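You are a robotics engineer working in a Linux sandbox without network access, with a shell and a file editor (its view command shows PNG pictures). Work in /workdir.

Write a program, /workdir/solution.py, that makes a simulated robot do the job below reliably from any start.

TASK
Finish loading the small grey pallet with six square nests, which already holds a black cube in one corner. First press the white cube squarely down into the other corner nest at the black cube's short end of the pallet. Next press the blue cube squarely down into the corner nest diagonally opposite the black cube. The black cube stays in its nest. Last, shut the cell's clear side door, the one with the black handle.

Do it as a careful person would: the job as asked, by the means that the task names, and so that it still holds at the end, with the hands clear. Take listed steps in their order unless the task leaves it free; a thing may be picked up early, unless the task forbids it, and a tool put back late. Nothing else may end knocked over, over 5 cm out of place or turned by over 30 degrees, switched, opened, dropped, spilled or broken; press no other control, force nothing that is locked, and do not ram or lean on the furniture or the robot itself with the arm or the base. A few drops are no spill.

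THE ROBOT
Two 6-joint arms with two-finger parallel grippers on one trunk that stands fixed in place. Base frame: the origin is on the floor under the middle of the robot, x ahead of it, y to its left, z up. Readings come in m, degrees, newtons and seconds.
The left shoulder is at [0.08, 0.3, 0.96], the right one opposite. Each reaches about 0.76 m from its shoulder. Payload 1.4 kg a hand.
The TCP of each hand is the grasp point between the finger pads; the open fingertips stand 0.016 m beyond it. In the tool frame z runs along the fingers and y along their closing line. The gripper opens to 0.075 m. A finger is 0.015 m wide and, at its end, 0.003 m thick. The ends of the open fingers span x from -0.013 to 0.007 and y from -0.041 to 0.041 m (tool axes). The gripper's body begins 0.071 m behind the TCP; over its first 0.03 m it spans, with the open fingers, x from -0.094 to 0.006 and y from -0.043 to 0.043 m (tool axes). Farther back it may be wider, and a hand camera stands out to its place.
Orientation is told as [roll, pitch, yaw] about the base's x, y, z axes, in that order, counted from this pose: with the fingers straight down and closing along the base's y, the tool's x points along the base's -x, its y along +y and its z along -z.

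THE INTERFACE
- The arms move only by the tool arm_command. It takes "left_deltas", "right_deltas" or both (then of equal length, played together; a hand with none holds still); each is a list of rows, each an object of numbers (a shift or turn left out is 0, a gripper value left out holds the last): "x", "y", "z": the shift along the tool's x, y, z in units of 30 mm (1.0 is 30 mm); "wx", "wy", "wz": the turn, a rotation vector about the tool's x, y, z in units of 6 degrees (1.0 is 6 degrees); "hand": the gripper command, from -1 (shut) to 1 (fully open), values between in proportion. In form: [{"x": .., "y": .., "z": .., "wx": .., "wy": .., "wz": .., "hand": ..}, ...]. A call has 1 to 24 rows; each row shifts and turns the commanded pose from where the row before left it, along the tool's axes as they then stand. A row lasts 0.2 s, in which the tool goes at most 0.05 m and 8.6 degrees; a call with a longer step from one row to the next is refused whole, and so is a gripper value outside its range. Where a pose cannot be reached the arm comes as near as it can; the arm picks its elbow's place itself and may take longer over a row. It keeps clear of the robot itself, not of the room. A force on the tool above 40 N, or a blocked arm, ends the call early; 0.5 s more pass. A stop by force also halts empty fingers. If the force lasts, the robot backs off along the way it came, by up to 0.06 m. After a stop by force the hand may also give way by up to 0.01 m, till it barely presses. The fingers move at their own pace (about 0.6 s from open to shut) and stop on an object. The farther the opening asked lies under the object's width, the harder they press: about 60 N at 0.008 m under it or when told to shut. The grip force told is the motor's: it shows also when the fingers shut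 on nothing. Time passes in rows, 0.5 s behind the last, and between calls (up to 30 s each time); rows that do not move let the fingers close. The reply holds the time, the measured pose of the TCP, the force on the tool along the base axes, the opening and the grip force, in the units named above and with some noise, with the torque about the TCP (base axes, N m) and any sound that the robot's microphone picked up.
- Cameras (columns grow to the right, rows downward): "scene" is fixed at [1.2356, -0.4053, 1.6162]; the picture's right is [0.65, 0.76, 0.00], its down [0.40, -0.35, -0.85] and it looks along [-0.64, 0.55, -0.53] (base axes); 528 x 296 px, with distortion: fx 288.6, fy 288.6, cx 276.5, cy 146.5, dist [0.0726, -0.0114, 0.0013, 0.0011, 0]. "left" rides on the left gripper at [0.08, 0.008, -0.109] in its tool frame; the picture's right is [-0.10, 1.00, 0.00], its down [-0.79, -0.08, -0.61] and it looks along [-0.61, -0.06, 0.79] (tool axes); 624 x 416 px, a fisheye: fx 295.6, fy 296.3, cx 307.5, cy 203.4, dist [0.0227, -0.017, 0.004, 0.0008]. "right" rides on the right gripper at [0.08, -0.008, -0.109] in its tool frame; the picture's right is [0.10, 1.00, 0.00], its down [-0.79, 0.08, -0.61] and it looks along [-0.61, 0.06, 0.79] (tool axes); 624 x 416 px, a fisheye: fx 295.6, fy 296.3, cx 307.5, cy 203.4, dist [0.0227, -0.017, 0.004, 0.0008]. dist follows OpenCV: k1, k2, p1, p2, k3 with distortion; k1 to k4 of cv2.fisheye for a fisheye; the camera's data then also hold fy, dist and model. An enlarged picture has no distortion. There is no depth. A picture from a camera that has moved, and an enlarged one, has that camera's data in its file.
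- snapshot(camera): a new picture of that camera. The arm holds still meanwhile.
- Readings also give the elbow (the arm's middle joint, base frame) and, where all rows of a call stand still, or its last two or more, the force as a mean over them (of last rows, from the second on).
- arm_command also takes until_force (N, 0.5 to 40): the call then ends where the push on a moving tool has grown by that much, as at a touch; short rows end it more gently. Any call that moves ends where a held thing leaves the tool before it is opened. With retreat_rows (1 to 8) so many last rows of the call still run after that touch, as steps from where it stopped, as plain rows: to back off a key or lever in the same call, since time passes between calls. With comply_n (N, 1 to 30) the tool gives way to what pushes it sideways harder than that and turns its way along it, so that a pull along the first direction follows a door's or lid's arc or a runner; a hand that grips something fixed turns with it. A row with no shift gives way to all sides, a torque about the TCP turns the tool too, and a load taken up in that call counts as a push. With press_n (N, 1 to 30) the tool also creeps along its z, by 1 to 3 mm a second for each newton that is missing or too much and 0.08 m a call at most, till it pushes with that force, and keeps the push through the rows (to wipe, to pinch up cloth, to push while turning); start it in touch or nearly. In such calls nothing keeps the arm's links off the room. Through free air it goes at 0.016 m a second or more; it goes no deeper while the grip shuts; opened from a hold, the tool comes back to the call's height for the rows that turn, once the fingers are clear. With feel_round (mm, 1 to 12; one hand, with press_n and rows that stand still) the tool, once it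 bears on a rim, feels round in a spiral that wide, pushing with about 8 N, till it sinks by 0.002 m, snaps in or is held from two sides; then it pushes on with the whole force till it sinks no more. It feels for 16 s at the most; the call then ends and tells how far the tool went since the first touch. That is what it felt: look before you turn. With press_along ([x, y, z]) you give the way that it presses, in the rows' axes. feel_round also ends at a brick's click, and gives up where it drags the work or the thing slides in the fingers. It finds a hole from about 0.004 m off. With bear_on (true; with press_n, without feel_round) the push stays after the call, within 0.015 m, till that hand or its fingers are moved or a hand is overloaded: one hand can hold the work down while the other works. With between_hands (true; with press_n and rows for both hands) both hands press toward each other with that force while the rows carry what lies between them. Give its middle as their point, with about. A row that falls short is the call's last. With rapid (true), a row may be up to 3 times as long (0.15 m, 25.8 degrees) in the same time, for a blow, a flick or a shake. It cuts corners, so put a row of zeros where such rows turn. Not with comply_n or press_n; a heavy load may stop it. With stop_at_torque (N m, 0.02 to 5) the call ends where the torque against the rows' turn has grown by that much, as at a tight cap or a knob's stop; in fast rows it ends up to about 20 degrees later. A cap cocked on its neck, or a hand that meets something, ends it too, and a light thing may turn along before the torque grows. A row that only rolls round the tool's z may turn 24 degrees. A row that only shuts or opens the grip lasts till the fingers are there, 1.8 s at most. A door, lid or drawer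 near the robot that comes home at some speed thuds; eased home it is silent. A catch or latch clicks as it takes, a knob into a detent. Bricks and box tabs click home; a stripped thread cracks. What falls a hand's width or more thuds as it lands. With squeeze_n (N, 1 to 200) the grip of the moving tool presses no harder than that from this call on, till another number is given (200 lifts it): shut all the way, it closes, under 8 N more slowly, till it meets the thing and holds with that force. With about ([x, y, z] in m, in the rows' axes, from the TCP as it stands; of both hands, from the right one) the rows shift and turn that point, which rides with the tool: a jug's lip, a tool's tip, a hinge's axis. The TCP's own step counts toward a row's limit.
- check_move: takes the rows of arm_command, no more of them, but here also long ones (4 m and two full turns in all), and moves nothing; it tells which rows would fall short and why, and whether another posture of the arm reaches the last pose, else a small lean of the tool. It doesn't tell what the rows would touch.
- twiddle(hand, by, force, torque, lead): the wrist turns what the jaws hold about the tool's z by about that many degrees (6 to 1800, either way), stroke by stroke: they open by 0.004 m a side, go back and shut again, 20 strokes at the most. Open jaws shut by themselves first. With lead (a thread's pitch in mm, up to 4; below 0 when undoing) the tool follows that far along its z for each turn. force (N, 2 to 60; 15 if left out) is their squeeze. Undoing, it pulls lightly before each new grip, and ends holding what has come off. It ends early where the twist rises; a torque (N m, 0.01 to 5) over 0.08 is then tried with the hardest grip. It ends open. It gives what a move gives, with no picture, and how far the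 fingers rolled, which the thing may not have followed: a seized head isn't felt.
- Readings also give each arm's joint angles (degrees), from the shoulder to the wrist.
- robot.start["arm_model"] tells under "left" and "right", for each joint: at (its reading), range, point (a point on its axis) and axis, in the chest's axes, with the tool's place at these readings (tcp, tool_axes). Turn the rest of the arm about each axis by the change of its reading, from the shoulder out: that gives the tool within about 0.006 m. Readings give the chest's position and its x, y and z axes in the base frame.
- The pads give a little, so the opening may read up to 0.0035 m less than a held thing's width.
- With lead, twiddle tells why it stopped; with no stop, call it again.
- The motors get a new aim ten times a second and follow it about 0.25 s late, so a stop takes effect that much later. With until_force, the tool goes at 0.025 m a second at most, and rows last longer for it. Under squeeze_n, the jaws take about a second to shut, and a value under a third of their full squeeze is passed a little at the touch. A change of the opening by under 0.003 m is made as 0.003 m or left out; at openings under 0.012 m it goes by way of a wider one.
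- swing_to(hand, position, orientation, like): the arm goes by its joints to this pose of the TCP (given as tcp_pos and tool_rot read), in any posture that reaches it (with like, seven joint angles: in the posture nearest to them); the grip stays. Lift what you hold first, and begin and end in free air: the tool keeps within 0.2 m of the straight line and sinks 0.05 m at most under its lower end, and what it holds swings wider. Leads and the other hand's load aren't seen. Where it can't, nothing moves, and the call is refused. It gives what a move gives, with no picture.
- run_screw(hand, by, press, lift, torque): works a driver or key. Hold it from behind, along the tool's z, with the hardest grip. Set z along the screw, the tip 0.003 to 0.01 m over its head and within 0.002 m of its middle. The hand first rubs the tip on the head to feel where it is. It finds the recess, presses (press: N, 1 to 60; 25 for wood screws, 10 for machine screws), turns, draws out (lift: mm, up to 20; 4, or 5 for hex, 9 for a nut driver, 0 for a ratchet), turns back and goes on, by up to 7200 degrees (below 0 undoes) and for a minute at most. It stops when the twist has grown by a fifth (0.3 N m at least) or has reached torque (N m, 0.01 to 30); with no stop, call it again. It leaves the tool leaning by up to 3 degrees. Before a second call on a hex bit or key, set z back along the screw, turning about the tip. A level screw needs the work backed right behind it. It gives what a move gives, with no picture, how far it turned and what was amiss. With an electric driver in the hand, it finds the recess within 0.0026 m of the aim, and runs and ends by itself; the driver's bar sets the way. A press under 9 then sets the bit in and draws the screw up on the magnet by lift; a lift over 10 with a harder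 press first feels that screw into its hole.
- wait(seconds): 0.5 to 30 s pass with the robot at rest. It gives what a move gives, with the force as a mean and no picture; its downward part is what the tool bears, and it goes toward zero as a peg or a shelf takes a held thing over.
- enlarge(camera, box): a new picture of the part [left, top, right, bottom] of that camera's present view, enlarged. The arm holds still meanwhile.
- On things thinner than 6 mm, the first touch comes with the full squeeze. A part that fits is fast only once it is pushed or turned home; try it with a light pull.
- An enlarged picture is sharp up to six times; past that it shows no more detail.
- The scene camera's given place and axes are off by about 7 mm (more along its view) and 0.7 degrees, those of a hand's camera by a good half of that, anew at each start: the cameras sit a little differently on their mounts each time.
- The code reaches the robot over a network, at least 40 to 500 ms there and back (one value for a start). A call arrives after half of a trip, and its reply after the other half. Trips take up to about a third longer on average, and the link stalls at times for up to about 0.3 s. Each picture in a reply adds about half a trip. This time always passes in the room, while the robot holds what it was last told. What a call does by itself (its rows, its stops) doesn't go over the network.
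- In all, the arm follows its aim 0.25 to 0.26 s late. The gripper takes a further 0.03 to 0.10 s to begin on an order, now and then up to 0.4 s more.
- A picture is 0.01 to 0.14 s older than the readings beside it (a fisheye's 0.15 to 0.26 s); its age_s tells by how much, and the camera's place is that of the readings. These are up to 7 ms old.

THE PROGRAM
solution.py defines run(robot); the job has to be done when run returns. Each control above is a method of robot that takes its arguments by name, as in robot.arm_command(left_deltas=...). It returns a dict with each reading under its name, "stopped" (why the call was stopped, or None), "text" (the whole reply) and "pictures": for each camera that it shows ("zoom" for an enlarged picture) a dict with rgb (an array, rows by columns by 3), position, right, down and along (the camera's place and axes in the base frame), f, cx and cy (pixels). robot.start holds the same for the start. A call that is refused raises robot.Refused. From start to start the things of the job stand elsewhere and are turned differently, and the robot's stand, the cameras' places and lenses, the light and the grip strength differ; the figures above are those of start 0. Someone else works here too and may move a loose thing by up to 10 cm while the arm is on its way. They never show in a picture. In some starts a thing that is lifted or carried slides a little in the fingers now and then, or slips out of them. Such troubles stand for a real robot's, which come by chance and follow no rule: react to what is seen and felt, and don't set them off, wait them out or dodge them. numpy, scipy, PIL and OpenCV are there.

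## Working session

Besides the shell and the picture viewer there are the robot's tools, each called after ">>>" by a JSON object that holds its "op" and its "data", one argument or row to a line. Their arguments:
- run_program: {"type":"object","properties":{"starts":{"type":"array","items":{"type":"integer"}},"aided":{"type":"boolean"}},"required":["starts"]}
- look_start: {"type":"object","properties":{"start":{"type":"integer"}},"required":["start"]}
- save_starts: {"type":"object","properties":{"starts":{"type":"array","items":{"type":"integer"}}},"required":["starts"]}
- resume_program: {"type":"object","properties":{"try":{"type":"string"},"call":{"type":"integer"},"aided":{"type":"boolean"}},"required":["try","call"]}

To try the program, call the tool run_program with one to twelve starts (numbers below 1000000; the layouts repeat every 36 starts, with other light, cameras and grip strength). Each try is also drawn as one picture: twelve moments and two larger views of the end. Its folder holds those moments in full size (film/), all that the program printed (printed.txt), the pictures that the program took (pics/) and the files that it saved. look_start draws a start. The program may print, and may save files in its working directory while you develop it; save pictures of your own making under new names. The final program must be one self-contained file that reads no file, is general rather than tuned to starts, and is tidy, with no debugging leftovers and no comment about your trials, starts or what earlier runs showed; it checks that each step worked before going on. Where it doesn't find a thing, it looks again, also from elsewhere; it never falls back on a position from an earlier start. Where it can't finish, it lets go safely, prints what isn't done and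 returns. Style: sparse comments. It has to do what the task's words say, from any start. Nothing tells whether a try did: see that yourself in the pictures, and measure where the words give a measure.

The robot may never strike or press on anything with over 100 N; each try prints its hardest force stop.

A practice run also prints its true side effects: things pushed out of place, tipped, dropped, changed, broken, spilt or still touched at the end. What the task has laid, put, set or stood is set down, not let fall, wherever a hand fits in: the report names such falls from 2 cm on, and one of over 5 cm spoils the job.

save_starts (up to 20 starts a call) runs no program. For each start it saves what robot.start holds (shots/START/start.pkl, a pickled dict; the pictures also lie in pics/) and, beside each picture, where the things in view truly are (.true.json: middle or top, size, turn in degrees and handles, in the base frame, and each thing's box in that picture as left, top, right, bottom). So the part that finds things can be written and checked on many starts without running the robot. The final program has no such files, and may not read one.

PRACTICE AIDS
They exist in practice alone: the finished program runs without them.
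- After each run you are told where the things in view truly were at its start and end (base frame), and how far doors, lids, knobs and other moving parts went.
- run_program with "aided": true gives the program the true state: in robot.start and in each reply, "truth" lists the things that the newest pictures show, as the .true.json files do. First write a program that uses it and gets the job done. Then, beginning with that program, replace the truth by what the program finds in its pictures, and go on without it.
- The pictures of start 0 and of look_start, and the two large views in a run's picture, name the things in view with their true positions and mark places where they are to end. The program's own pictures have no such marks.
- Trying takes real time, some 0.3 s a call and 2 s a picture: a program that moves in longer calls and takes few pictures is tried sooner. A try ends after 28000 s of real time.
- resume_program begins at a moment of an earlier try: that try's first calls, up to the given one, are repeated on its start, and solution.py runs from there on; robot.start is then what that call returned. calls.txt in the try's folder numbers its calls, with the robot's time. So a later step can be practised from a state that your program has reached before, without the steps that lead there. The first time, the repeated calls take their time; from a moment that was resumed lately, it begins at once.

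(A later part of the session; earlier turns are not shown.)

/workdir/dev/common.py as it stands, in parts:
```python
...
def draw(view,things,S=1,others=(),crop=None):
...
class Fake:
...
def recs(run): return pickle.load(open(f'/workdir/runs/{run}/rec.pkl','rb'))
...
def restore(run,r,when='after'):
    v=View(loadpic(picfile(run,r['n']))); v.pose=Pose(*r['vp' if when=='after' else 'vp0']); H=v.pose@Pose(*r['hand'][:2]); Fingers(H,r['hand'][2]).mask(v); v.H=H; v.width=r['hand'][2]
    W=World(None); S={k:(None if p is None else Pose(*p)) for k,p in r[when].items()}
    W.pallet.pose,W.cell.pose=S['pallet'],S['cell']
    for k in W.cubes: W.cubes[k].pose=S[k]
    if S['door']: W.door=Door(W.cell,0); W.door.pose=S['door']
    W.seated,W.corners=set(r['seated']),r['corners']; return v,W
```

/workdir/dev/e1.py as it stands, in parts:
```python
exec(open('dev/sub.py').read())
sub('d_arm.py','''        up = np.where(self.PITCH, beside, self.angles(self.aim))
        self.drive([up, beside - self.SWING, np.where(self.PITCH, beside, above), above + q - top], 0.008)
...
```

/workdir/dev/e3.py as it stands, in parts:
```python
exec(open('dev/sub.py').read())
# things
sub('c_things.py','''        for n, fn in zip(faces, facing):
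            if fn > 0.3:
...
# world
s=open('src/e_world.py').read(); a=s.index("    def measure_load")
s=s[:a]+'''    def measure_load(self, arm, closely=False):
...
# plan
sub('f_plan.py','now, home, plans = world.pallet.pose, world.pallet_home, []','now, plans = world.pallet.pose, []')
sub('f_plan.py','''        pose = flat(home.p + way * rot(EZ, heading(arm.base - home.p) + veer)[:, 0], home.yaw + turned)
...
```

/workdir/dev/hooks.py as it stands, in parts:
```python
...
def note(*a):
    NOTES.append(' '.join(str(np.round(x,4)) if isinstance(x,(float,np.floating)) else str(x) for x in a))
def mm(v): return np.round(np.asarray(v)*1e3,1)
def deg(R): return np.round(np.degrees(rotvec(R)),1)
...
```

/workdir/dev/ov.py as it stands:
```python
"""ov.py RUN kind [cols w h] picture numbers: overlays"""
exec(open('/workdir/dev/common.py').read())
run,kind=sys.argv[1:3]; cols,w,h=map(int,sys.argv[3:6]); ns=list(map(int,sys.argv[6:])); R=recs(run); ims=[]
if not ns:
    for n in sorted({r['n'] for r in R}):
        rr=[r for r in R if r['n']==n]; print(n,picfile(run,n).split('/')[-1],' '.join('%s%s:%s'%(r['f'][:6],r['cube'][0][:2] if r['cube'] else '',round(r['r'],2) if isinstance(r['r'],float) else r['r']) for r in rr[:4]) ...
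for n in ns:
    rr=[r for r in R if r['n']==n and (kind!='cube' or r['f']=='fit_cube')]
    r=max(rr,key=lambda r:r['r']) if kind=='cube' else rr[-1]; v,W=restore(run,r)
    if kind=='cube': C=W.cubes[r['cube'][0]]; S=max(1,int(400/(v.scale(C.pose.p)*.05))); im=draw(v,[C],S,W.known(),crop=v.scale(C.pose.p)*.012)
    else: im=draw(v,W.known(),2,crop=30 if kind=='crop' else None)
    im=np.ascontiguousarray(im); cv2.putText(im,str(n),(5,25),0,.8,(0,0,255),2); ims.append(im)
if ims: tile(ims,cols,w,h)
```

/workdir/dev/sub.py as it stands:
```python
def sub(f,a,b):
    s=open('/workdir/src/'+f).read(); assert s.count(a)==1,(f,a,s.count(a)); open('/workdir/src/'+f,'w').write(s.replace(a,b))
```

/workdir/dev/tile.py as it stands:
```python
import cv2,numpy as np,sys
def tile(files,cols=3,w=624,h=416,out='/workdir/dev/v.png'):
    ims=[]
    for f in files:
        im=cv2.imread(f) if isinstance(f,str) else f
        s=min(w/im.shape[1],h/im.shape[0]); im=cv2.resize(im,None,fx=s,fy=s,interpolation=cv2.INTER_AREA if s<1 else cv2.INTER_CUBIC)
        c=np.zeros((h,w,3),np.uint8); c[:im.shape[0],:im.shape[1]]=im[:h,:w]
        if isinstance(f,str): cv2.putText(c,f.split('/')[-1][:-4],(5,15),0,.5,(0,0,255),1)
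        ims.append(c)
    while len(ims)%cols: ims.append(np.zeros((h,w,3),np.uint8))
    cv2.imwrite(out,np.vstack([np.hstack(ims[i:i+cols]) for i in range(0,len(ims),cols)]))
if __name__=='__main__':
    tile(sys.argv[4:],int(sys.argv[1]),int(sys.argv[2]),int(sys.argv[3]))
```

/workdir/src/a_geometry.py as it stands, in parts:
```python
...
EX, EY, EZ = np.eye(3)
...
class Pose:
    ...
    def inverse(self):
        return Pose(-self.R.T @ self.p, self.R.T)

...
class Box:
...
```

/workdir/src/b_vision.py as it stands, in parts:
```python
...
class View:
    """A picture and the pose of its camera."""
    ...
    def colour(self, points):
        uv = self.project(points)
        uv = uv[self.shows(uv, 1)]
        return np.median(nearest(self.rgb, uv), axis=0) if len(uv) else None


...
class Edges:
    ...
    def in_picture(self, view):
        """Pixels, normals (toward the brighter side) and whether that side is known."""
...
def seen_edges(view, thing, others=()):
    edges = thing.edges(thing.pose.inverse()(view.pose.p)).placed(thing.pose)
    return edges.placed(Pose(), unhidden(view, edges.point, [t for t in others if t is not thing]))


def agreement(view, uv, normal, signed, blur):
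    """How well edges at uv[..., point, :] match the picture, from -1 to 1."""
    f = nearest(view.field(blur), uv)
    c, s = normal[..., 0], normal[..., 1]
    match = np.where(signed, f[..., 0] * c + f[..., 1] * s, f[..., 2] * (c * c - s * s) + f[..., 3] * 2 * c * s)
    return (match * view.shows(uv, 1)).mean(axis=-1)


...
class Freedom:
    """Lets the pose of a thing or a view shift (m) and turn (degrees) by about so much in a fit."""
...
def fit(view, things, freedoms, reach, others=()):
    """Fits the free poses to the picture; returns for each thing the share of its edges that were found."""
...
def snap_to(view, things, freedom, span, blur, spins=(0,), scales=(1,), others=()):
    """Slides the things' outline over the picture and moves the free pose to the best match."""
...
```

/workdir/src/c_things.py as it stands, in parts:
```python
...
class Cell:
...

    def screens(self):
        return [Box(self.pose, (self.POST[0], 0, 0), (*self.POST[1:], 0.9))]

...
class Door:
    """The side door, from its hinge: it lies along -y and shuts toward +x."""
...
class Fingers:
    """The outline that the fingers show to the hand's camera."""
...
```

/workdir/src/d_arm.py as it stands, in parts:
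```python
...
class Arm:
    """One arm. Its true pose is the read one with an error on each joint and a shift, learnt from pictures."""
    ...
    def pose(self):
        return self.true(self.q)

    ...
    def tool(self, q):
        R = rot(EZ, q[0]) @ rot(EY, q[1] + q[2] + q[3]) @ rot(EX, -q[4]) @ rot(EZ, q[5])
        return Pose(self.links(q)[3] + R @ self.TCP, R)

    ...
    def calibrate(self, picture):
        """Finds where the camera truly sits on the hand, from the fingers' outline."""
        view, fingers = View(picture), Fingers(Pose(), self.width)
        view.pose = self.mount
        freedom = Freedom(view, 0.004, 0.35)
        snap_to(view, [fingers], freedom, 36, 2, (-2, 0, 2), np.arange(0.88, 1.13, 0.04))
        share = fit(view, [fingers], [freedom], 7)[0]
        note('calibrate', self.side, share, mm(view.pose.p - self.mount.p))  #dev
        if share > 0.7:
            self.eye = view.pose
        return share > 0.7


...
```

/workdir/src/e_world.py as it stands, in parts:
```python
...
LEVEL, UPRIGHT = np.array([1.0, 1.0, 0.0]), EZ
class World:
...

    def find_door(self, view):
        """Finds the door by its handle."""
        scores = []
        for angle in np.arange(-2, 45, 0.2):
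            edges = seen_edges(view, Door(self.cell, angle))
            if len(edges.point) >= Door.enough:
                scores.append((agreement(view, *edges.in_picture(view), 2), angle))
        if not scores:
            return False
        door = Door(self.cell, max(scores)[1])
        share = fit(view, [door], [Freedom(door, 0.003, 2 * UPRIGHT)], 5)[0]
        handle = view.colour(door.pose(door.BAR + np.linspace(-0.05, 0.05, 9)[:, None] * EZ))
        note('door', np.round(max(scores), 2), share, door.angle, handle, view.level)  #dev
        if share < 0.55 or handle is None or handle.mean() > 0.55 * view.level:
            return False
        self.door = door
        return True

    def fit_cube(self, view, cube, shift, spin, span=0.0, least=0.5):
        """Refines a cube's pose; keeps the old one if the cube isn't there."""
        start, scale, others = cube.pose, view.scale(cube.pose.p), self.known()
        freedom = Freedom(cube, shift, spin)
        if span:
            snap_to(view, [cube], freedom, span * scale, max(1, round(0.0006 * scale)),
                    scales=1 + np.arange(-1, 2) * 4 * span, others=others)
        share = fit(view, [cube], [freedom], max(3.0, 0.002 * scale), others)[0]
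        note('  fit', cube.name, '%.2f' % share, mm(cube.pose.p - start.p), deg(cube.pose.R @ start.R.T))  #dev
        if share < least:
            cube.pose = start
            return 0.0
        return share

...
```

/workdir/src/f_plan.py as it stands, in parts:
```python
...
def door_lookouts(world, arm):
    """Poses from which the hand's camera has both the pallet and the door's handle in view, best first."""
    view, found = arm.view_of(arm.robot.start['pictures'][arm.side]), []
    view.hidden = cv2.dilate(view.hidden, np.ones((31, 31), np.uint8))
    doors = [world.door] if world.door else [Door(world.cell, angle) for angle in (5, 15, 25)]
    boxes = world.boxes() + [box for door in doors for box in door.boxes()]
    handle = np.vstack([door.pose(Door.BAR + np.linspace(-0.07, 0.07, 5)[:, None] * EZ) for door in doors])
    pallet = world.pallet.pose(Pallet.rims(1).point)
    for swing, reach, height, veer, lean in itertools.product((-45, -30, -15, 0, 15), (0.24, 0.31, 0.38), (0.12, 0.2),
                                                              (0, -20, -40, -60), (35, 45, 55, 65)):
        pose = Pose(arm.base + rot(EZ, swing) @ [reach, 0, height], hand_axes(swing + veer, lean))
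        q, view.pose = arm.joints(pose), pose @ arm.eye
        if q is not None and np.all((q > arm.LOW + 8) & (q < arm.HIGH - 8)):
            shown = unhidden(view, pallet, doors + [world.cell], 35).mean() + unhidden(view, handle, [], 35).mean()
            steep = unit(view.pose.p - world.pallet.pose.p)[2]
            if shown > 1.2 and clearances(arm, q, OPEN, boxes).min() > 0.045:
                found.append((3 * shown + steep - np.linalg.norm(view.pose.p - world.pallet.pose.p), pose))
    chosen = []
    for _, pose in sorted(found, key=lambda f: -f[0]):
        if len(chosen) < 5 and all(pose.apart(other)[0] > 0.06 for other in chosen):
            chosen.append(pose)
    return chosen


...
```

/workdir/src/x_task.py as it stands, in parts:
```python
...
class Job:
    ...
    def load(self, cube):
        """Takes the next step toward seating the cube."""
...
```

View /workdir/dev/v.png

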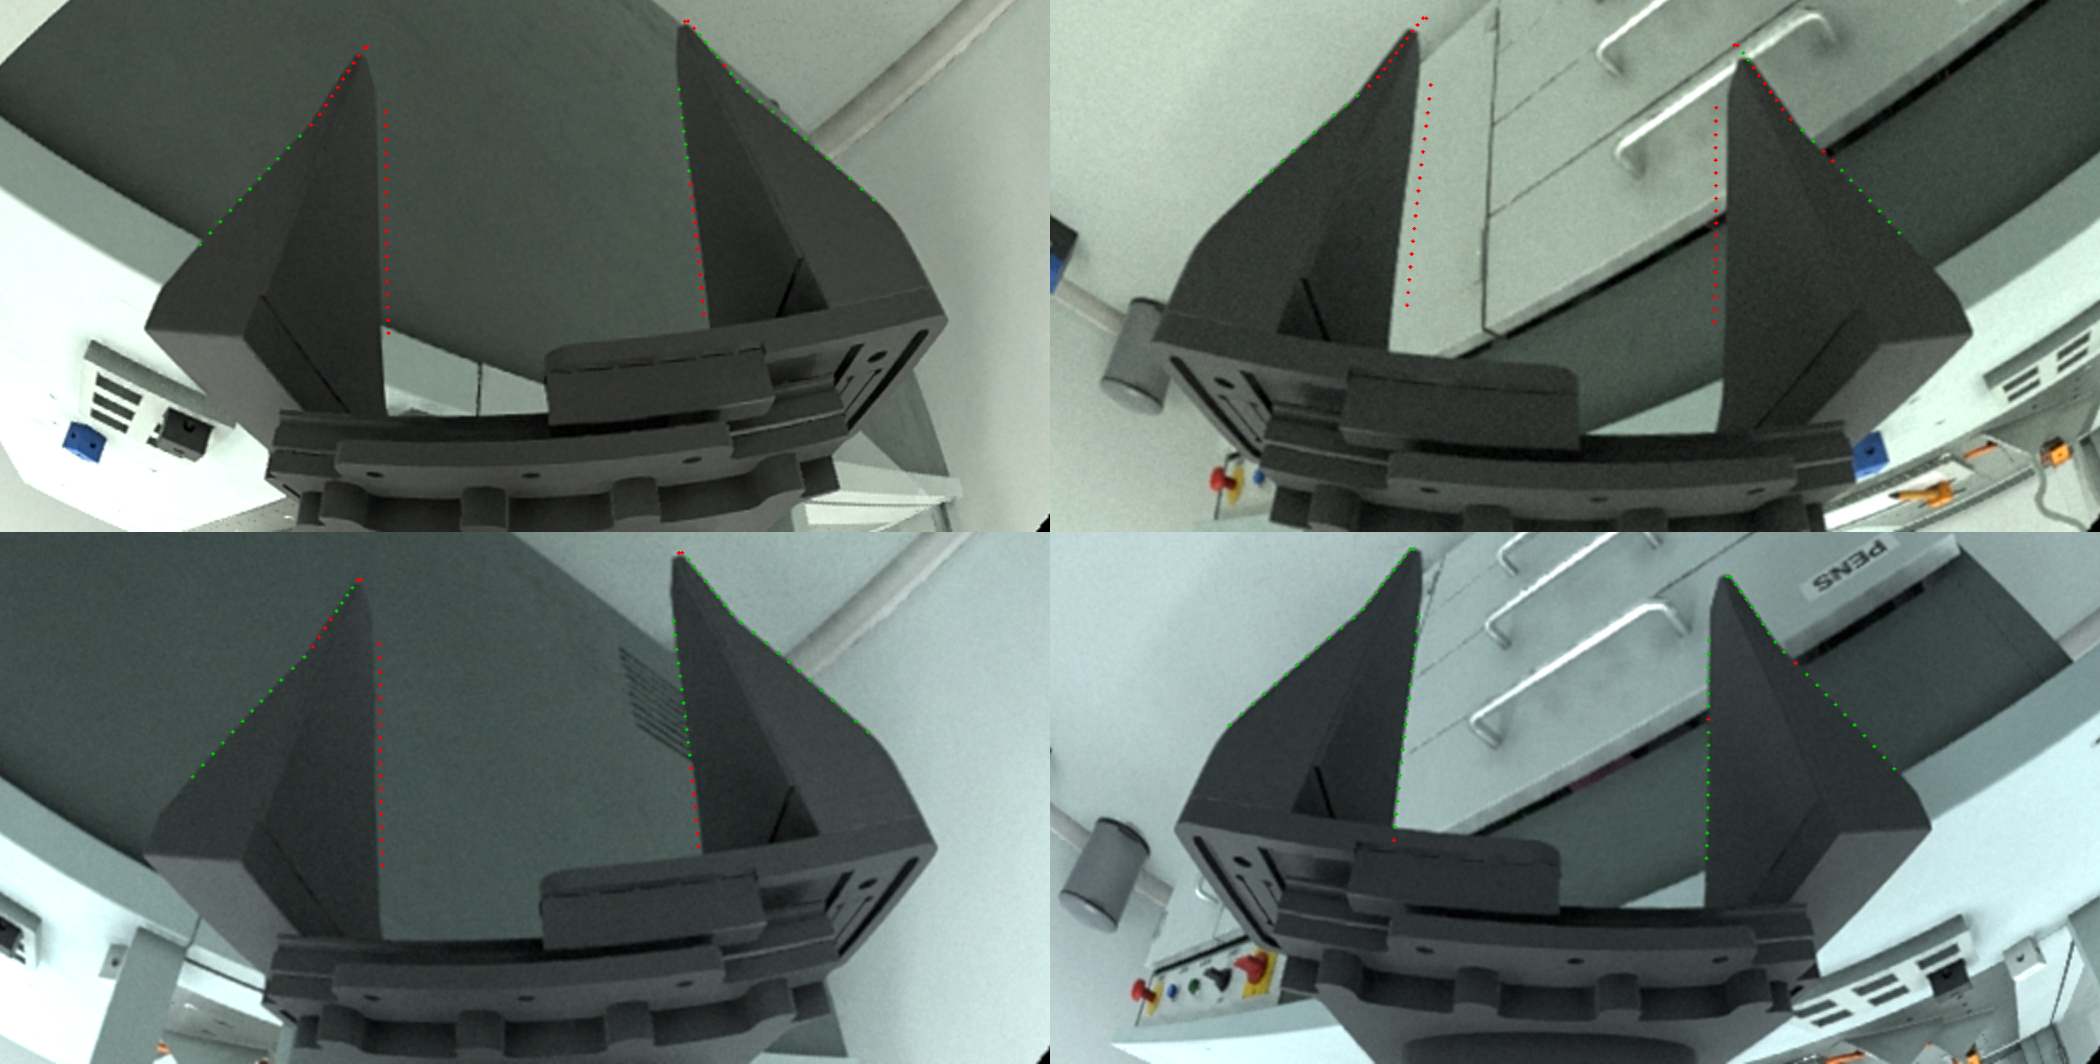

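>>> {"op": "save_starts", "data": {
  "starts": [100,101,102,103,104,105,106,107,108,109,110,111,112,113,114,115,116,117,118,52]
}}

```text
shots/100: start.pkl, pics/000_scene.true.json, pics/000_right.true.json, pics/000_left.true.json
shots/101: start.pkl, pics/000_scene.true.json, pics/000_right.true.json, pics/000_left.true.json
shots/102: start.pkl, pics/000_scene.true.json, pics/000_right.true.json, pics/000_left.true.json
shots/103: start.pkl, pics/000_scene.true.json, pics/000_right.true.json, pics/000_left.true.json
shots/104: start.pkl, pics/000_scene.true.json, pics/000_right.true.json, pics/000_left.true.json
shots/105: start.pkl, pics/000_scene.true.json, pics/000_right.true.json, pics/000_left.true.json
shots/106: start.pkl, pics/000_scene.true.json, pics/000_right.true.json, pics/000_left.true.json
shots/107: start.pkl, pics/000_scene.true.json, pics/000_right.true.json, pics/000_left.true.json
shots/108: start.pkl, pics/000_scene.true.json, pics/000_right.true.json, pics/000_left.true.json
shots/109: start.pkl, pics/000_scene.true.json, pics/000_right.true.json, pics/000_left.true.json
shots/110: start.pkl, pics/000_scene.true.json, pics/000_right.true.json, pics/000_left.true.json
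shots/111: start.pkl, pics/000_scene.true.json, pics/000_right.true.json, pics/000_left.true.json
shots/112: start.pkl, pics/000_scene.true.json, pics/000_right.true.json, pics/000_left.true.json
shots/113: start.pkl, pics/000_scene.true.json, pics/000_right.true.json, pics/000_left.true.json
shots/114: start.pkl, pics/000_scene.true.json, pics/000_right.true.json, pics/000_left.true.json
shots/115: start.pkl, pics/000_scene.true.json, pics/000_right.true.json, pics/000_left.true.json
shots/116: start.pkl, pics/000_scene.true.json, pics/000_right.true.json, pics/000_left.true.json
shots/117: start.pkl, pics/000_scene.true.json, pics/000_right.true.json, pics/000_left.true.json
shots/118: start.pkl, pics/000_scene.true.json, pics/000_right.true.json, pics/000_left.true.json
shots/52: start.pkl, pics/000_scene.true.json, pics/000_right.true.json, pics/000_left.true.json
```

```bash
cd /workdir; cat > /tmp/e.py <<'E'
exec(open('dev/sub.py').read())
sub('d_arm.py','''        view, fingers = View(picture), Fingers(Pose(), self.width)
        view.pose = self.mount
        freedom = Freedom(view, 0.004, 0.35)
        snap_to(view, [fingers], freedom, 36, 2, (-2, 0, 2), np.arange(0.88, 1.13, 0.04))
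        share = fit(view, [fingers], [freedom], 7)[0]
        note('calibrate', self.side, share, mm(view.pose.p - self.mount.p))  #dev
        if share > 0.7:
            self.eye = view.pose
        return share > 0.7
''','''        view, fingers, found = View(picture), Fingers(Pose(), self.width), []
        for ahead in np.arange(-0.02, 0.021, 0.004):
            view.pose = self.mount @ Pose(ahead * EZ)
            snap_to(view, [fingers], Freedom(view, 0.01 * LEVEL, 0, axes=self.mount.R), 36, 2)
            share = fit(view, [fingers], [Freedom(view, 0.004, 0.35)], 6)[0]
            found.append((share, view.pose))
        share, eye = max(found, key=lambda f: f[0])
        note('calibrate', self.side, share, mm((self.mount.inverse() @ eye).p), deg((self.mount.inverse() @ eye).R), np.round([f[0] for f in found], 1))  #dev
        if share > 0.7:
            self.eye = eye
        return share > 0.7
''')
E
python3 /tmp/e.py; cat > dev/t22.py <<'E'
exec(open('/workdir/dev/common.py').read())
class F2:
    def __init__(s,n): s.start=pickle.load(open(f'/workdir/shots/{n}/start.pkl','rb'))
X=[]; t=time.time()
for n in sorted(map(int,os.listdir('/workdir/shots'))):
    r=F2(n)
    for side in ('left','right'):
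        A=Arm(r,side); A.calibrate(r.start['pictures'][side]); sh=float(NOTES[-1].split()[2]); e=A.mount.inverse()@A.eye; X.append([sh,*mm(e.p),*deg(e.R)])
        if sh<.8 or n in (28,52) or abs(e.p[2])>.011: print(n,NOTES[-1])
X=np.array(X); print(X.mean(0),X.std(0),(time.time()-t)/len(X))
E
python3 dev/t22.py
```

```text
6 calibrate right 0.8625 [-4.2 -0.7 11.4] [0.1 0.  0. ] [0.4 0.4 0.4 0.4 0.4 0.5 0.8 0.8 0.9 0.8 0.6]
8 calibrate left 0.9875 [ 3.8  2.  11.1] [0.  0.1 0.1] [0.4 0.4 0.4 0.4 0.4 0.5 1.  1.  1.  1.  1. ]
15 calibrate left 0.8875 [ 2.5 -0.3 11.7] [0.1 0.1 0.3] [0.3 0.4 0.4 0.4 0.4 0.4 0.5 0.9 0.9 0.9 0.8]
28 calibrate left 0.9875 [-1.5 -1.6  8.3] [0.2 0.1 0.3] [0.4 0.4 0.4 0.5 0.3 0.5 1.  1.  1.  0.9 0.3]
28 calibrate right 0.9125 [5.3 0.7 1.9] [0.2 0.1 0.2] [0.4 0.4 0.3 0.4 0.9 0.9 0.9 0.9 0.6 0.4 0.3]
52 calibrate left 0.925 [-2.9 -2.  10.2] [0.2 0.1 0.3] [0.4 0.4 0.4 0.4 0.3 0.4 0.8 0.9 0.9 0.8 0.6]
52 calibrate right 0.85 [-2.9 -3.4 13.3] [ 0.1 -0.  -0. ] [0.4 0.4 0.4 0.4 0.4 0.5 0.4 0.8 0.8 0.8 0.8]
[ 0.9508  0.2991 -0.7625  3.0036  0.0562  0.042   0.0634] [0.0338 2.7336 2.625  4.2937 0.0843 0.0622 0.1356] 0.23752891378743307
```

```bash
cd /workdir; grep -h "^door" runs/02[0-6]*/notes.txt | cut -c1-120; cat > dev/t23.py <<'E'
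exec(open('/workdir/dev/common.py').read())
ims=[]
for run in sys.argv[1:]:
    for r in recs(run):
        if r['f']=='find_door':
            v,W=restore(run,r); things=[W.pallet,W.cell]+([W.door] if W.door else []); im=draw(v,things,1); cv2.putText(im,'%s %d'%(run,r['n']),(5,20),0,.6,(0,0,255),2); ims.append(im)
tile(ims[:6],3,624,416)
E
python3 dev/t23.py 026_start28 026_start55 026_start52
```

```text
door [0.5 1.8] 0.5962 1.7073 [80. 89. 81.] 202.6667
door [0.69 0.2 ] 0.7885 0.1962 [37. 41. 38.] 191.0
door [ 0.4 17. ] 0.3611 17.0227 [119. 134. 128.] 201.6667
door [0.39 7.2 ] 0.56 7.4182 [127. 147. 138.] 247.3333
door [ 0.84 12.  ] 1.0 12.092 [42. 48. 45.] 213.3333
door [ 0.63 11.8 ] 0.8462 11.8947 [42. 49. 46.] 216.6667
door [ 0.76 -0.  ] 0.7692 0.1012 [45. 53. 50.] 209.3333
door [ 0.57 21.4 ] 0.6818 21.4298 [100. 119. 118.] 183.0
door [ 0.68 12.6 ] 0.6923 12.5127 [38. 44. 44.] 196.6667
door [0.71 0.6 ] 0.8269 0.5645 [29. 34. 34.] 171.6667
door [ 0.77 12.  ] 0.7692 12.0514 [45. 48. 46.] 201.0
door [0.79 0.4 ] 0.7692 0.3682 [44. 48. 45.] 210.0
door [ 0.85 12.2 ] 0.9091 12.0488 [33. 39. 39.] 186.0
door [0.72 0.6 ] 0.7692 0.5735 [31. 37. 36.] 185.3333
door [ 0.7 11.4] 0.7429 11.4087 [44. 48. 49.] 191.3333
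door [ 0.67 -0.2 ] 0.8431 -0.036 [33. 38. 37.] 173.3333
door [ 0.61 11.4 ] 0.8462 11.3744 [44. 46. 43.] 193.0
door [ 0.65 -0.4 ] 0.6923 -0.2591 [40. 45. 41.] 189.3333
door [0.47 1.6 ] 0.6346 1.4828 [77. 92. 89.] 198.0
door [ 0.69 -0.  ] 0.8462 0.0356 [32. 37. 38.] 167.6667
door [ 0.49 16.4 ] 0.3421 16.5419 [119. 132. 122.] 196.3333
door [ 0.77 12.  ] 0.8462 11.9528 [38. 42. 39.] 184.0
door [ 0.8 12. ] 0.8462 12.058 [32. 35. 32.] 169.6667
door [0.79 0.2 ] 0.8654 0.2271 [35. 40. 36.] 174.0
door [0.55 0.2 ] 0.3654 0.3373 [ 96. 105.  99.] 192.3333
door [ 0.75 12.6 ] 0.7241 12.5227 [45.5 49.5 47.5] 222.0
door [0.77 0.8 ] 0.6154 0.6722 [37. 40. 38.] 185.3333
door [ 0.63 11.6 ] 0.7308 11.5355 [36. 42. 39.] 181.0
door [ 0.65 -0.6 ] 0.8077 -0.4656 [31. 35. 33.] 163.3333
door [ 0.84 12.4 ] 0.7692 12.3641 [35. 40. 40.] 189.6667
door [0.79 0.6 ] 0.7692 0.5029 [26. 31. 30.] 158.6667
```

View /workdir/dev/v.png

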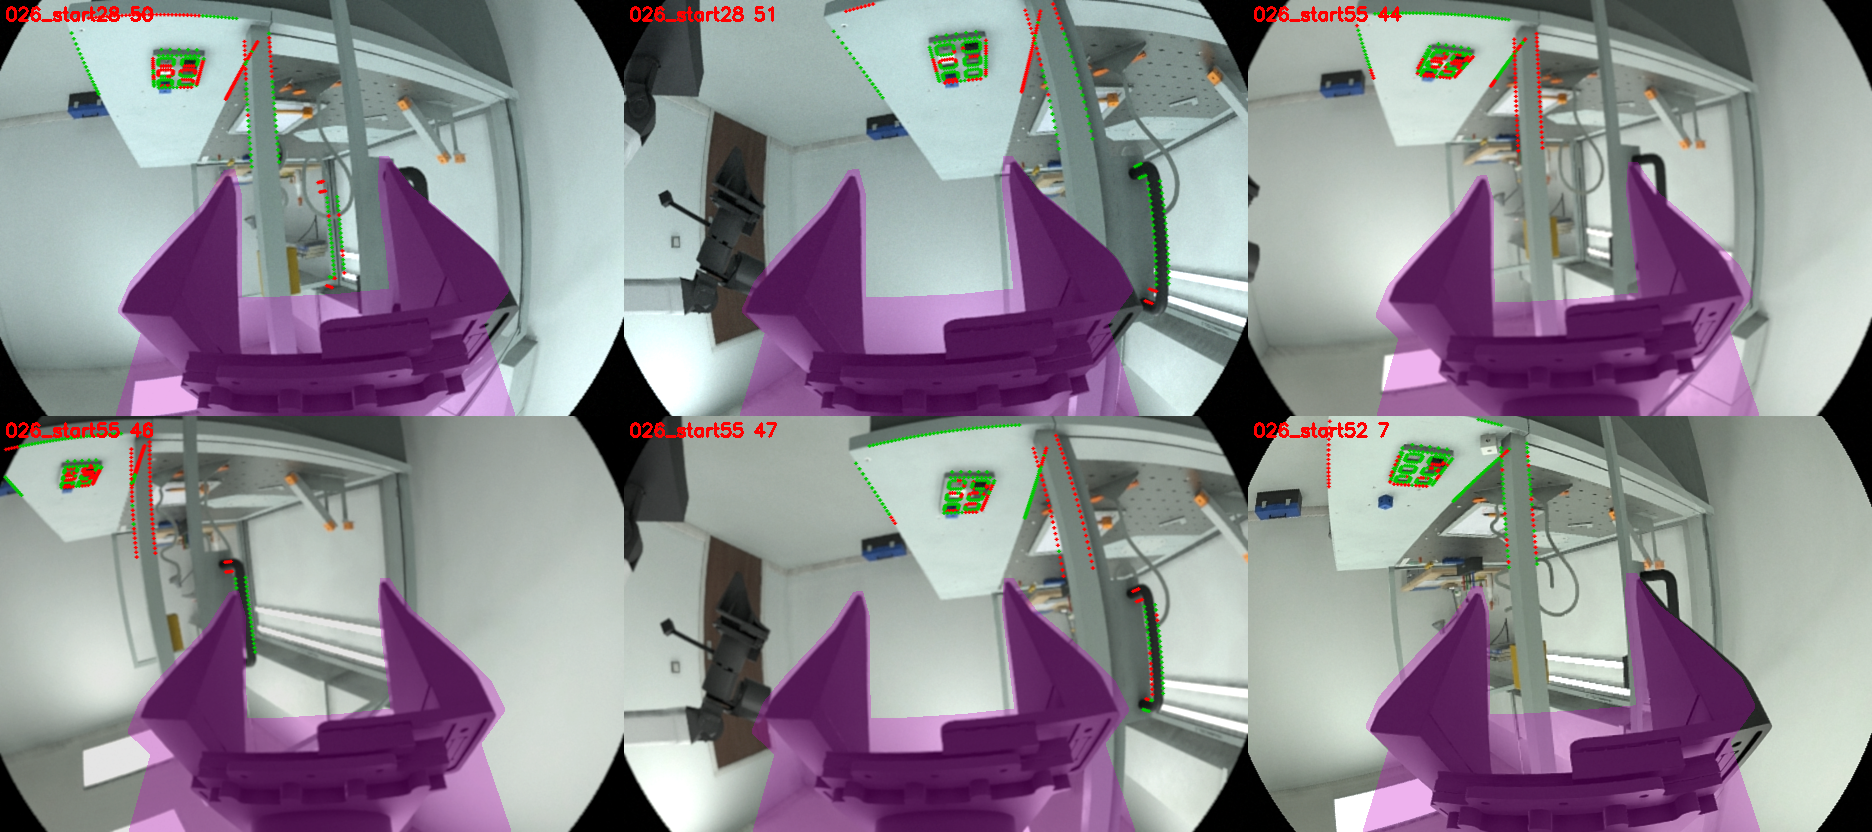

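```bash
cd /workdir; cat > /tmp/e.py <<'E'
exec(open('dev/sub.py').read())
s=open('src/e_world.py').read()
a=s.index("    def find_door"); b=s.index("    def fit_cube")
s=s[:a]+'''    def find_door(self, view):
        """Finds the door by its black handle."""
        scores = []
        for angle in np.arange(-2, 45, 0.2):
            door = Door(self.cell, angle)
            edges, handle = seen_edges(view, door), view.colour(door.bar(9))
            if len(edges.point) >= Door.enough and handle is not None and handle.mean() < 0.35 * view.level:
                scores.append((agreement(view, *edges.in_picture(view), 2), angle))
        score, angle = max(scores, default=(0, 0))
        door = Door(self.cell, angle)
        found = score > 0.4 and fit(view, [door], [Freedom(door, 0.003, 2 * UPRIGHT)], 5)[0] > 0.5
        note('door', np.round([score, angle], 2), float(found), door.angle, view.colour(door.bar(9)), view.level)  #dev
        if found:
            self.door = door
        return found

'''+s[b:]
open('src/e_world.py','w').write(s)
sub('c_things.py','''    def screens(self):
        return [Box(self.pose, (-0.007, -self.WIDTH, -0.03), (0.007, 0.02''','''    def bar(self, count):
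        return self.pose(self.BAR + np.linspace(-0.055, 0.055, count)[:, None] * EZ)

    def screens(self):
        return [Box(self.pose, (-0.007, -self.WIDTH, -0.03), (0.007, 0.02''')
sub('f_plan.py','''for angle in (5, 15, 25)]''','''for angle in range(4, 25, 4)]''')
sub('f_plan.py','''np.vstack([door.pose(Door.BAR + np.linspace(-0.07, 0.07, 5)[:, None] * EZ) for door in doors])''','''np.vstack([door.bar(5) for door in doors])''')
E
python3 /tmp/e.py; grep "^door" runs/01[7-9]*/notes.txt | cut -c1-120;  grep -n "^miss\|TROUBLE" runs/026_start62/notes.txt | sed -n 9,38p | cut -c1-200
```

```text
runs/018_start20/notes.txt:door [ 0.66 11.4 ] 0.8462 11.4295 [43. 46. 43.] 187.3333
runs/018_start20/notes.txt:door [0.61 0.4 ] 0.75 0.3042 [33. 38. 35.] 170.6667
149:miss [-0.6 -1.3 24.3] 1.3 grip [-6.  -0.3  9.2] F [-2.6  0.8  0.6] trim [-0.11  0.08 -0.38  0.4  -0.2  -0.08] e 36.0
153:miss [-1.8 -1.6  8. ] 1.8 grip [-6.  -0.3  9.2] F [ 8.9 -1.5  0.9] trim [-0.11  0.08 -0.38  0.4  -0.2  -0.08] e 38.0
157:miss [-2.7 -1.   8.2] 2.8 grip [-6.  -0.3  9.2] F [10.3 -0.5  0.2] trim [-0.05 -0.29  0.27 -0.32 -0.06 -0.07] e 39.0
161:miss [-2.2 -0.2  8.1] 2.2 grip [-6.  -0.3  9.2] F [ 5.9 -0.1 -0.6] trim [ 0.03 -0.42  0.29 -0.55 -0.13 -0.05] e 41.0
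165:miss [-0.8 -0.3 10.8] 0.8 grip [-6.  -0.3  9.2] F [ 8.6 -1.3  0.3] trim [ 0.03 -0.48  0.39 -0.64 -0.03 -0.03] e 41.0
169:miss [ 1.3 -1.7  7.2] 1.7 grip [-6.  -0.3  9.2] F [ 8.9 -1.4  1.5] trim [ 0.03 -0.48  0.39 -0.64 -0.03 -0.03] e 42.0
173:miss [ 1.6 -1.2 14.3] 1.6 grip [-6.  -0.3  9.2] F [ 4.1 -1.3  0.4] trim [ 0.02 -0.72  0.9  -0.9  -0.03 -0.09] e 39.0
177:miss [-0.5 -2.9 12.3] 3.0 grip [-6.  -0.3  9.2] F [ 8.2 -1.2  0.4] trim [ 0.09 -0.8   0.9  -0.9   0.03 -0.06] e 41.0
183:miss [ 1.2 -0.1 11.3] 1.2 grip [-6.9 -0.5 11.9] F [10.5 -1.3 -0.7] trim [ 0.09 -0.76  0.9  -0.9  -0.14  0.04] e 41.0
187:miss [-1.   0.6 10.3] 1.0 grip [-6.9 -0.5 11.9] F [ 6.1 -0.5  0.4] trim [ 0.09 -0.67  0.64 -0.76 -0.05 -0.07] e 42.0
191:miss [0.4 0.  8.8] 0.4 grip [-6.9 -0.5 11.9] F [ 8.4 -1.8  0.4] trim [ 0.09 -0.67  0.64 -0.76 -0.05 -0.07] e 43.0
195:miss [-1.2 -0.7  7.8] 1.3 grip [-6.9 -0.5 11.9] F [ 8.5 -1.7 -0.4] trim [ 0.15 -0.9   0.9  -0.9  -0.23  0.03] e 40.0
199:miss [-0.2  0.7 13. ] 0.7 grip [-6.9 -0.5 11.9] F [ 9.1 -0.6  0.2] trim [ 0.12 -0.78  0.78 -0.8  -0.2   0.  ] e 42.0
203:miss [ 0.9 -0.   6.1] 0.9 grip [-6.9 -0.5 11.9] F [ 7.4 -1.2  1. ] trim [ 0.12 -0.78  0.78 -0.8  -0.2   0.  ] e 43.0
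207:miss [-1.5 -1.5  9. ] 1.6 grip [-6.9 -0.5 11.9] F [10.4 -0.6  0.9] trim [ 0.17 -0.88  0.81 -0.83 -0.1  -0.03] e 41.0
211:miss [-0.5  1.1 12.7] 1.2 grip [-6.9 -0.5 11.9] F [10.9 -1.9  0.1] trim [ 0.19 -0.63  0.42 -0.61 -0.25 -0.08] e 42.0
215:miss [0.8 0.2 9. ] 0.8 grip [-6.9 -0.5 11.9] F [7.6 0.6 0. ] trim [ 0.19 -0.63  0.42 -0.61 -0.25 -0.08] e 44.0
219:miss [-0.1 -1.1 10. ] 1.1 grip [-6.9 -0.5 11.9] F [ 8.2 -1.3  0.3] trim [ 0.22 -0.9   0.9  -0.9  -0.31  0.11] e 40.0
223:miss [ 1.7 -1.4  7.3] 1.7 grip [-6.9 -0.5 11.9] F [ 0.1 -0.9 -0.8] trim [ 0.22 -0.9   0.9  -0.9  -0.31  0.11] e 42.0
227:miss [ 0.  -0.8 12.9] 0.8 grip [-6.9 -0.5 11.9] F [10.6 -1.3  1.2] trim [ 0.25 -0.9   0.9  -0.9  -0.33  0.06] e 41.0
231:miss [ 1.5 -1.7  7.5] 1.7 grip [-6.9 -0.5 11.9] F [ 9.2 -2.   1.6] trim [ 0.25 -0.9   0.9  -0.9  -0.33  0.06] e 43.0
235:miss [-1.5 -1.1 11.9] 1.6 grip [-6.9 -0.5 11.9] F [ 9.3 -1.9  0.7] trim [ 0.27 -0.86  0.9  -0.9  -0.17 -0.02] e 41.0
239:miss [1.2 2.5 8. ] 2.6 grip [-6.9 -0.5 11.9] F [ 9.5 -0.8 -0.4] trim [ 0.16 -0.9   0.9  -0.9  -0.26 -0.07] e 40.0
243:miss [-0.  -1.2 10.8] 1.2 grip [-6.9 -0.5 11.9] F [ 9.  -1.3  1. ] trim [ 0.19 -0.9   0.9  -0.9  -0.23 -0.06] e 40.0
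247:miss [ 1.2 -2.1  7.4] 2.1 grip [-6.9 -0.5 11.9] F [10.4 -1.2  1.4] trim [ 0.19 -0.9   0.9  -0.9  -0.23 -0.06] e 43.0
248:TROUBLE the blue cube does not go into its nest
298:miss [-0.2 -3.3 28.2] 3.3 grip [-6.3 -0.4 11.3] F [-10.   -0.6  -1.5] trim [ 0.22 -0.26  0.58 -0.5  -0.44  0.09] e 45.0
302:miss [ 0.3 -1.7  7.2] 1.7 grip [-6.3 -0.4 11.3] F [-6.2  0.7 -1.2] trim [ 0.23 -0.76  0.86 -0.37 -0.23  0.09] e 50.0
306:miss [-1.7  1.1 11.7] 1.7 grip [-6.3 -0.4 11.3] F [ 2.8 -0.1  1.1] trim [ 0.22 -0.67  0.83 -0.59 -0.29  0.16] e 50.0
310:miss [ 0.7  0.6 13.8] 0.7 grip [-6.3 -0.4 11.3] F [ 0.2 -0.8  1.4] trim [ 0.17 -0.66  0.9  -0.66 -0.23  0.15] e 50.0
```

```bash
cd /workdir; python3 - <<'E'
exec(open('/workdir/dev/common.py').read())
np.set_printoptions(precision=2,suppress=True,linewidth=220)
L=pickle.load(open('/workdir/runs/026_start62/log.pkl','rb')); A=Arm(Fake(0),'right')
n=0; lastq=lasta=None
for s,aim,q,r,o in L:
    if s=='right' and o:
        if 128<r['time_s']<200: print('%.1f'%r['time_s'],'daim',(aim-lasta)[1:4],'dq',(q-lastq)[1:4],'q-aim',q-aim,'cart',mm(A.tool(q).p-A.tool(aim).p),'e %.0f'%q[2],np.array(r[s+'_wrist_force']))
        lastq,lasta=q,aim
E
```

```text
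129.5 daim [ 18.91 -43.73  31.26] dq [ 18.95 -43.07  30.31] q-aim [-0.12 -0.58  0.4  -0.43 -0.51  0.55] cart [ 0.7 -2.4  4.3] e 36 [-2.6  0.8  0.6]
132.6 daim [-2.15  4.83 -4.12] dq [ 0.46  2.1  -1.87] q-aim [-0.28  2.03 -2.33  1.82 -0.2  -0.23] cart [  0.1  -3.9 -11. ] e 38 [ 8.9 -1.5  0.9]
136.0 daim [-0.28  0.32 -0.17] dq [-0.79  1.47 -0.69] q-aim [-0.2   1.52 -1.17  1.3  -0.44 -0.18] cart [ -1.1  -3.5 -12.2] e 39 [10.3 -0.5  0.2]
139.3 daim [-0.42  0.72 -0.8 ] dq [-0.56  1.33 -1.07] q-aim [-0.31  1.39 -0.56  1.02 -0.14 -0.23] cart [ -2.   -3.9 -14.1] e 41 [ 5.9 -0.1 -0.6]
142.7 daim [-0.37  0.52 -0.5 ] dq [-0.37  0.35 -0.55] q-aim [-0.23  1.38 -0.73  0.97 -0.42 -0.24] cart [ -1.1  -3.8 -13. ] e 41 [ 8.6 -1.3  0.3]
144.4 daim [-0.03  2.05 -2.02] dq [ 0.23  0.76 -1.58] q-aim [-0.24  1.65 -2.03  1.42 -0.3  -0.28] cart [ 1.  -3.8 -7.9] e 42 [ 8.9 -1.4  1.5]
148.0 daim [ 0.1  -2.15  1.98] dq [ 0.28 -2.21  2.08] q-aim [-0.21  1.82 -2.09  1.52 -0.32 -0.1 ] cart [ 0.7 -3.4 -9.7] e 39 [ 4.1 -1.3  0.4]
151.3 daim [-0.26  0.51 -0.25] dq [-0.36  1.01 -0.58] q-aim [-0.37  1.72 -1.58  1.18 -0.44 -0.23] cart [  0.5  -5.6 -11.3] e 40 [ 8.2 -1.2  0.4]
154.7 daim [-0.24  0.29 -0.17] dq [-0.4   0.43 -0.2 ] q-aim [-0.29  1.57 -1.44  1.16 -0.04 -0.39] cart [  0.1  -3.6 -10.3] e 41 [10.5 -1.3 -0.7]
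158.2 daim [-0.12 -0.39  0.63] dq [-0.25  0.42  0.35] q-aim [-0.28  1.44 -0.63  0.88 -0.38 -0.07] cart [ -1.2  -4.2 -14. ] e 41 [ 6.1 -0.5  0.4]
159.9 daim [-0.03  1.95 -1.91] dq [-0.23  1.16 -1.39] q-aim [-0.31  1.24 -1.42  1.4  -0.27 -0.12] cart [-0.4 -4.3 -7.6] e 42 [ 8.4 -1.8  0.4]
163.4 daim [ 0.1  -2.07  1.92] dq [ 1.07 -2.38  2.14] q-aim [-0.42  2.22 -1.72  1.62  0.05 -0.38] cart [ -0.9  -4.8 -16.5] e 40 [ 8.5 -1.7 -0.4]
166.8 daim [-0.39  0.52 -0.28] dq [-1.1   1.34 -0.95] q-aim [-0.29  1.51 -0.9   0.96 -0.18 -0.22] cart [ -0.7  -3.9 -12.9] e 41 [ 9.1 -0.6  0.2]
168.7 daim [-0.03  2.55 -2.52] dq [-0.01  1.85 -2.18] q-aim [-0.32  1.52 -1.6   1.3  -0.09 -0.22] cart [ 0.2 -4.  -9. ] e 43 [ 7.4 -1.2  1. ]
172.2 daim [ 0.35 -3.01  2.82] dq [ 0.66 -2.51  2.63] q-aim [-0.41  1.83 -1.1   1.11 -0.34 -0.19] cart [ -0.7  -5.7 -15.6] e 41 [10.4 -0.6  0.9]
175.6 daim [-0.21  0.2  -0.13] dq [-0.82  1.03 -0.6 ] q-aim [-0.41  1.23 -0.27  0.63  0.04 -0.12] cart [ -1.5  -4.6 -13.2] e 42 [10.9 -1.9  0.1]
177.6 daim [-0.02  2.47 -2.44] dq [-0.49  2.32 -2.51] q-aim [-0.38  0.76 -0.42  0.56 -0.05 -0.07] cart [-0.7 -4.5 -6.9] e 44 [7.6 0.6 0. ]
181.1 daim [ 0.31 -2.81  2.61] dq [ 1.75 -4.34  3.71] q-aim [-0.45  2.19 -1.95  1.66  0.02 -0.55] cart [ -0.3  -5.4 -14.8] e 40 [ 8.2 -1.3  0.3]
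182.8 daim [-0.09  1.98 -1.89] dq [-0.44  1.94 -2.17] q-aim [-0.37  1.83 -1.99  1.39 -0.01 -0.49] cart [ 0.9 -4.6 -9.9] e 42 [ 0.1 -0.9 -0.8]
186.4 daim [-0.11 -1.69  1.78] dq [-0.17 -1.22  1.64] q-aim [-0.48  1.77 -1.51  1.25 -0.   -0.26] cart [ -0.   -5.6 -12.1] e 41 [10.6 -1.3  1.2]
188.3 daim [-0.08  2.64 -2.56] dq [-0.36  2.4  -2.69] q-aim [-0.46  1.49 -1.75  1.11 -0.   -0.29] cart [ 1.2 -5.5 -7. ] e 43 [ 9.2 -2.   1.6]
191.9 daim [ 0.16 -2.81  2.65] dq [ 0.34 -2.35  2.99] q-aim [-0.5   1.66 -1.3   1.46 -0.34 -0.14] cart [ -1.1  -6.6 -13.3] e 41 [ 9.3 -1.9  0.7]
195.2 daim [-0.02  0.12 -0.1 ] dq [ 0.95 -1.09  0.42] q-aim [-0.25  2.64 -2.52  1.98 -0.01 -0.13] cart [ -0.1  -3.  -16.6] e 39 [ 9.5 -0.8 -0.4]
198.6 daim [-0.03 -0.07  0.01] dq [-0.38  0.34 -0.34] q-aim [-0.41  2.29 -2.1   1.63 -0.16 -0.21] cart [  0.2  -5.3 -14.9] e 40 [ 9.  -1.3  1. ]
```

```bash
cd /workdir; python3 dev/ov.py 026_start28 cube 3 600 400 | head -12; grep -n "TROUBLE" -B22 runs/026_start28/notes.txt | cut -c1-150; python3 dev/ov.py 026_start28 cube 4 480 400 6 8 9 10
```

```text
4 008_right.png lock:True find_b:None find_c:None fit_cuwh:0.89
5 012_right.png lock:None fit_cuwh:0.89
6 015_right.png lock:None fit_cuwh:0.56
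7 016_zoom.png fit_cuwh:0.79
8 019_right.png lock:None fit_cuwh:0.68
9 021_right.png lock:None fit_cuwh:0.62
10 023_right.png lock:None fit_cuwh:0.0 fit_cuwh:0.0 fit_cuwh:0.0
11 029_right.png lock:True find_c:None fit_cuwh:0.0 fit_cuwh:0.84
12 033_right.png lock:None fit_cuwh:0.87
13 035_right.png lock:None fit_cuwh:0.59
14 036_zoom.png fit_cuwh:0.8
15 039_right.png lock:None fit_cuwh:0.62
42-take miss [-25.4 -17.1  41.3] room 2.7 [-0.2  0.1 -2.2] trim [0. 0. 0. 0. 0. 0.] e 72.0
43-  [12] snapshot right
44-  fit white 0.56 [ 0.4  0.1 -0.1] [0.  0.  0.6]
45-  [13] enlarge right
46-  fit white 0.79 [ 0.7 -0.3 -0. ] [ 0.   0.  -0.1]
47-take miss [-2.3  1.  17.7] room 2.7 [ 0.2  0.  -0.4] trim [-0.1   0.13 -0.19  0.17 -0.01 -0.16] e 59.0
48-  [15] snapshot right
49-  fit white 0.68 [-0.1 -0.1 -0.4] [ 0.   0.  -0.1]
50-take miss [-0.9  0.1 14.5] room 2.7 [0.1 0.2 0.2] trim [-0.11  0.08 -0.37  0.36 -0.07 -0.17] e 58.0
51-  [17] snapshot right
52-  fit white 0.62 [-0.   0.4  0.2] [-0.   0.   0.2]
53-take miss [-0.3  0.5  3.1] room 2.7 [0.1 0.2 0. ] trim [-0.11  0.08 -0.37  0.36 -0.07 -0.17] e 59.0
54-  [19] snapshot right
55-  fit white 0.49 [ 0.3 -0.5  0.1] [-0.   0.   0.2]
56-  fit white 0.23 [-1.5  0.1 -0.6] [-0.   0.  -0.2]
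57-  fit white 0.23 [ 0.  -1.4 -0. ] [-0.   0.  -0.7]
58-  fit white 0.14 [-0.1 -0.5  0.1] [-0.  -0.  -4.2]
59-  fit white 0.09 [-1.2 -0.3 -0.3] [-0.  -0.  -0.2]
60-  fit white 0.13 [-0.5  0.5 -0.2] [-0.   0.   0.9]
61-  fit white 0.13 [ 1.2  0.6 -0.1] [ 0.  -0.  -2.5]
62-  fit white 0.08 [ 1.1 -0.1  0.1] [0.  0.  0.2]
63-  fit white 0.16 [ 0.4  0.2 -0.1] [-0.  -0.  -0.5]
64:TROUBLE the white cube is not where it was
```

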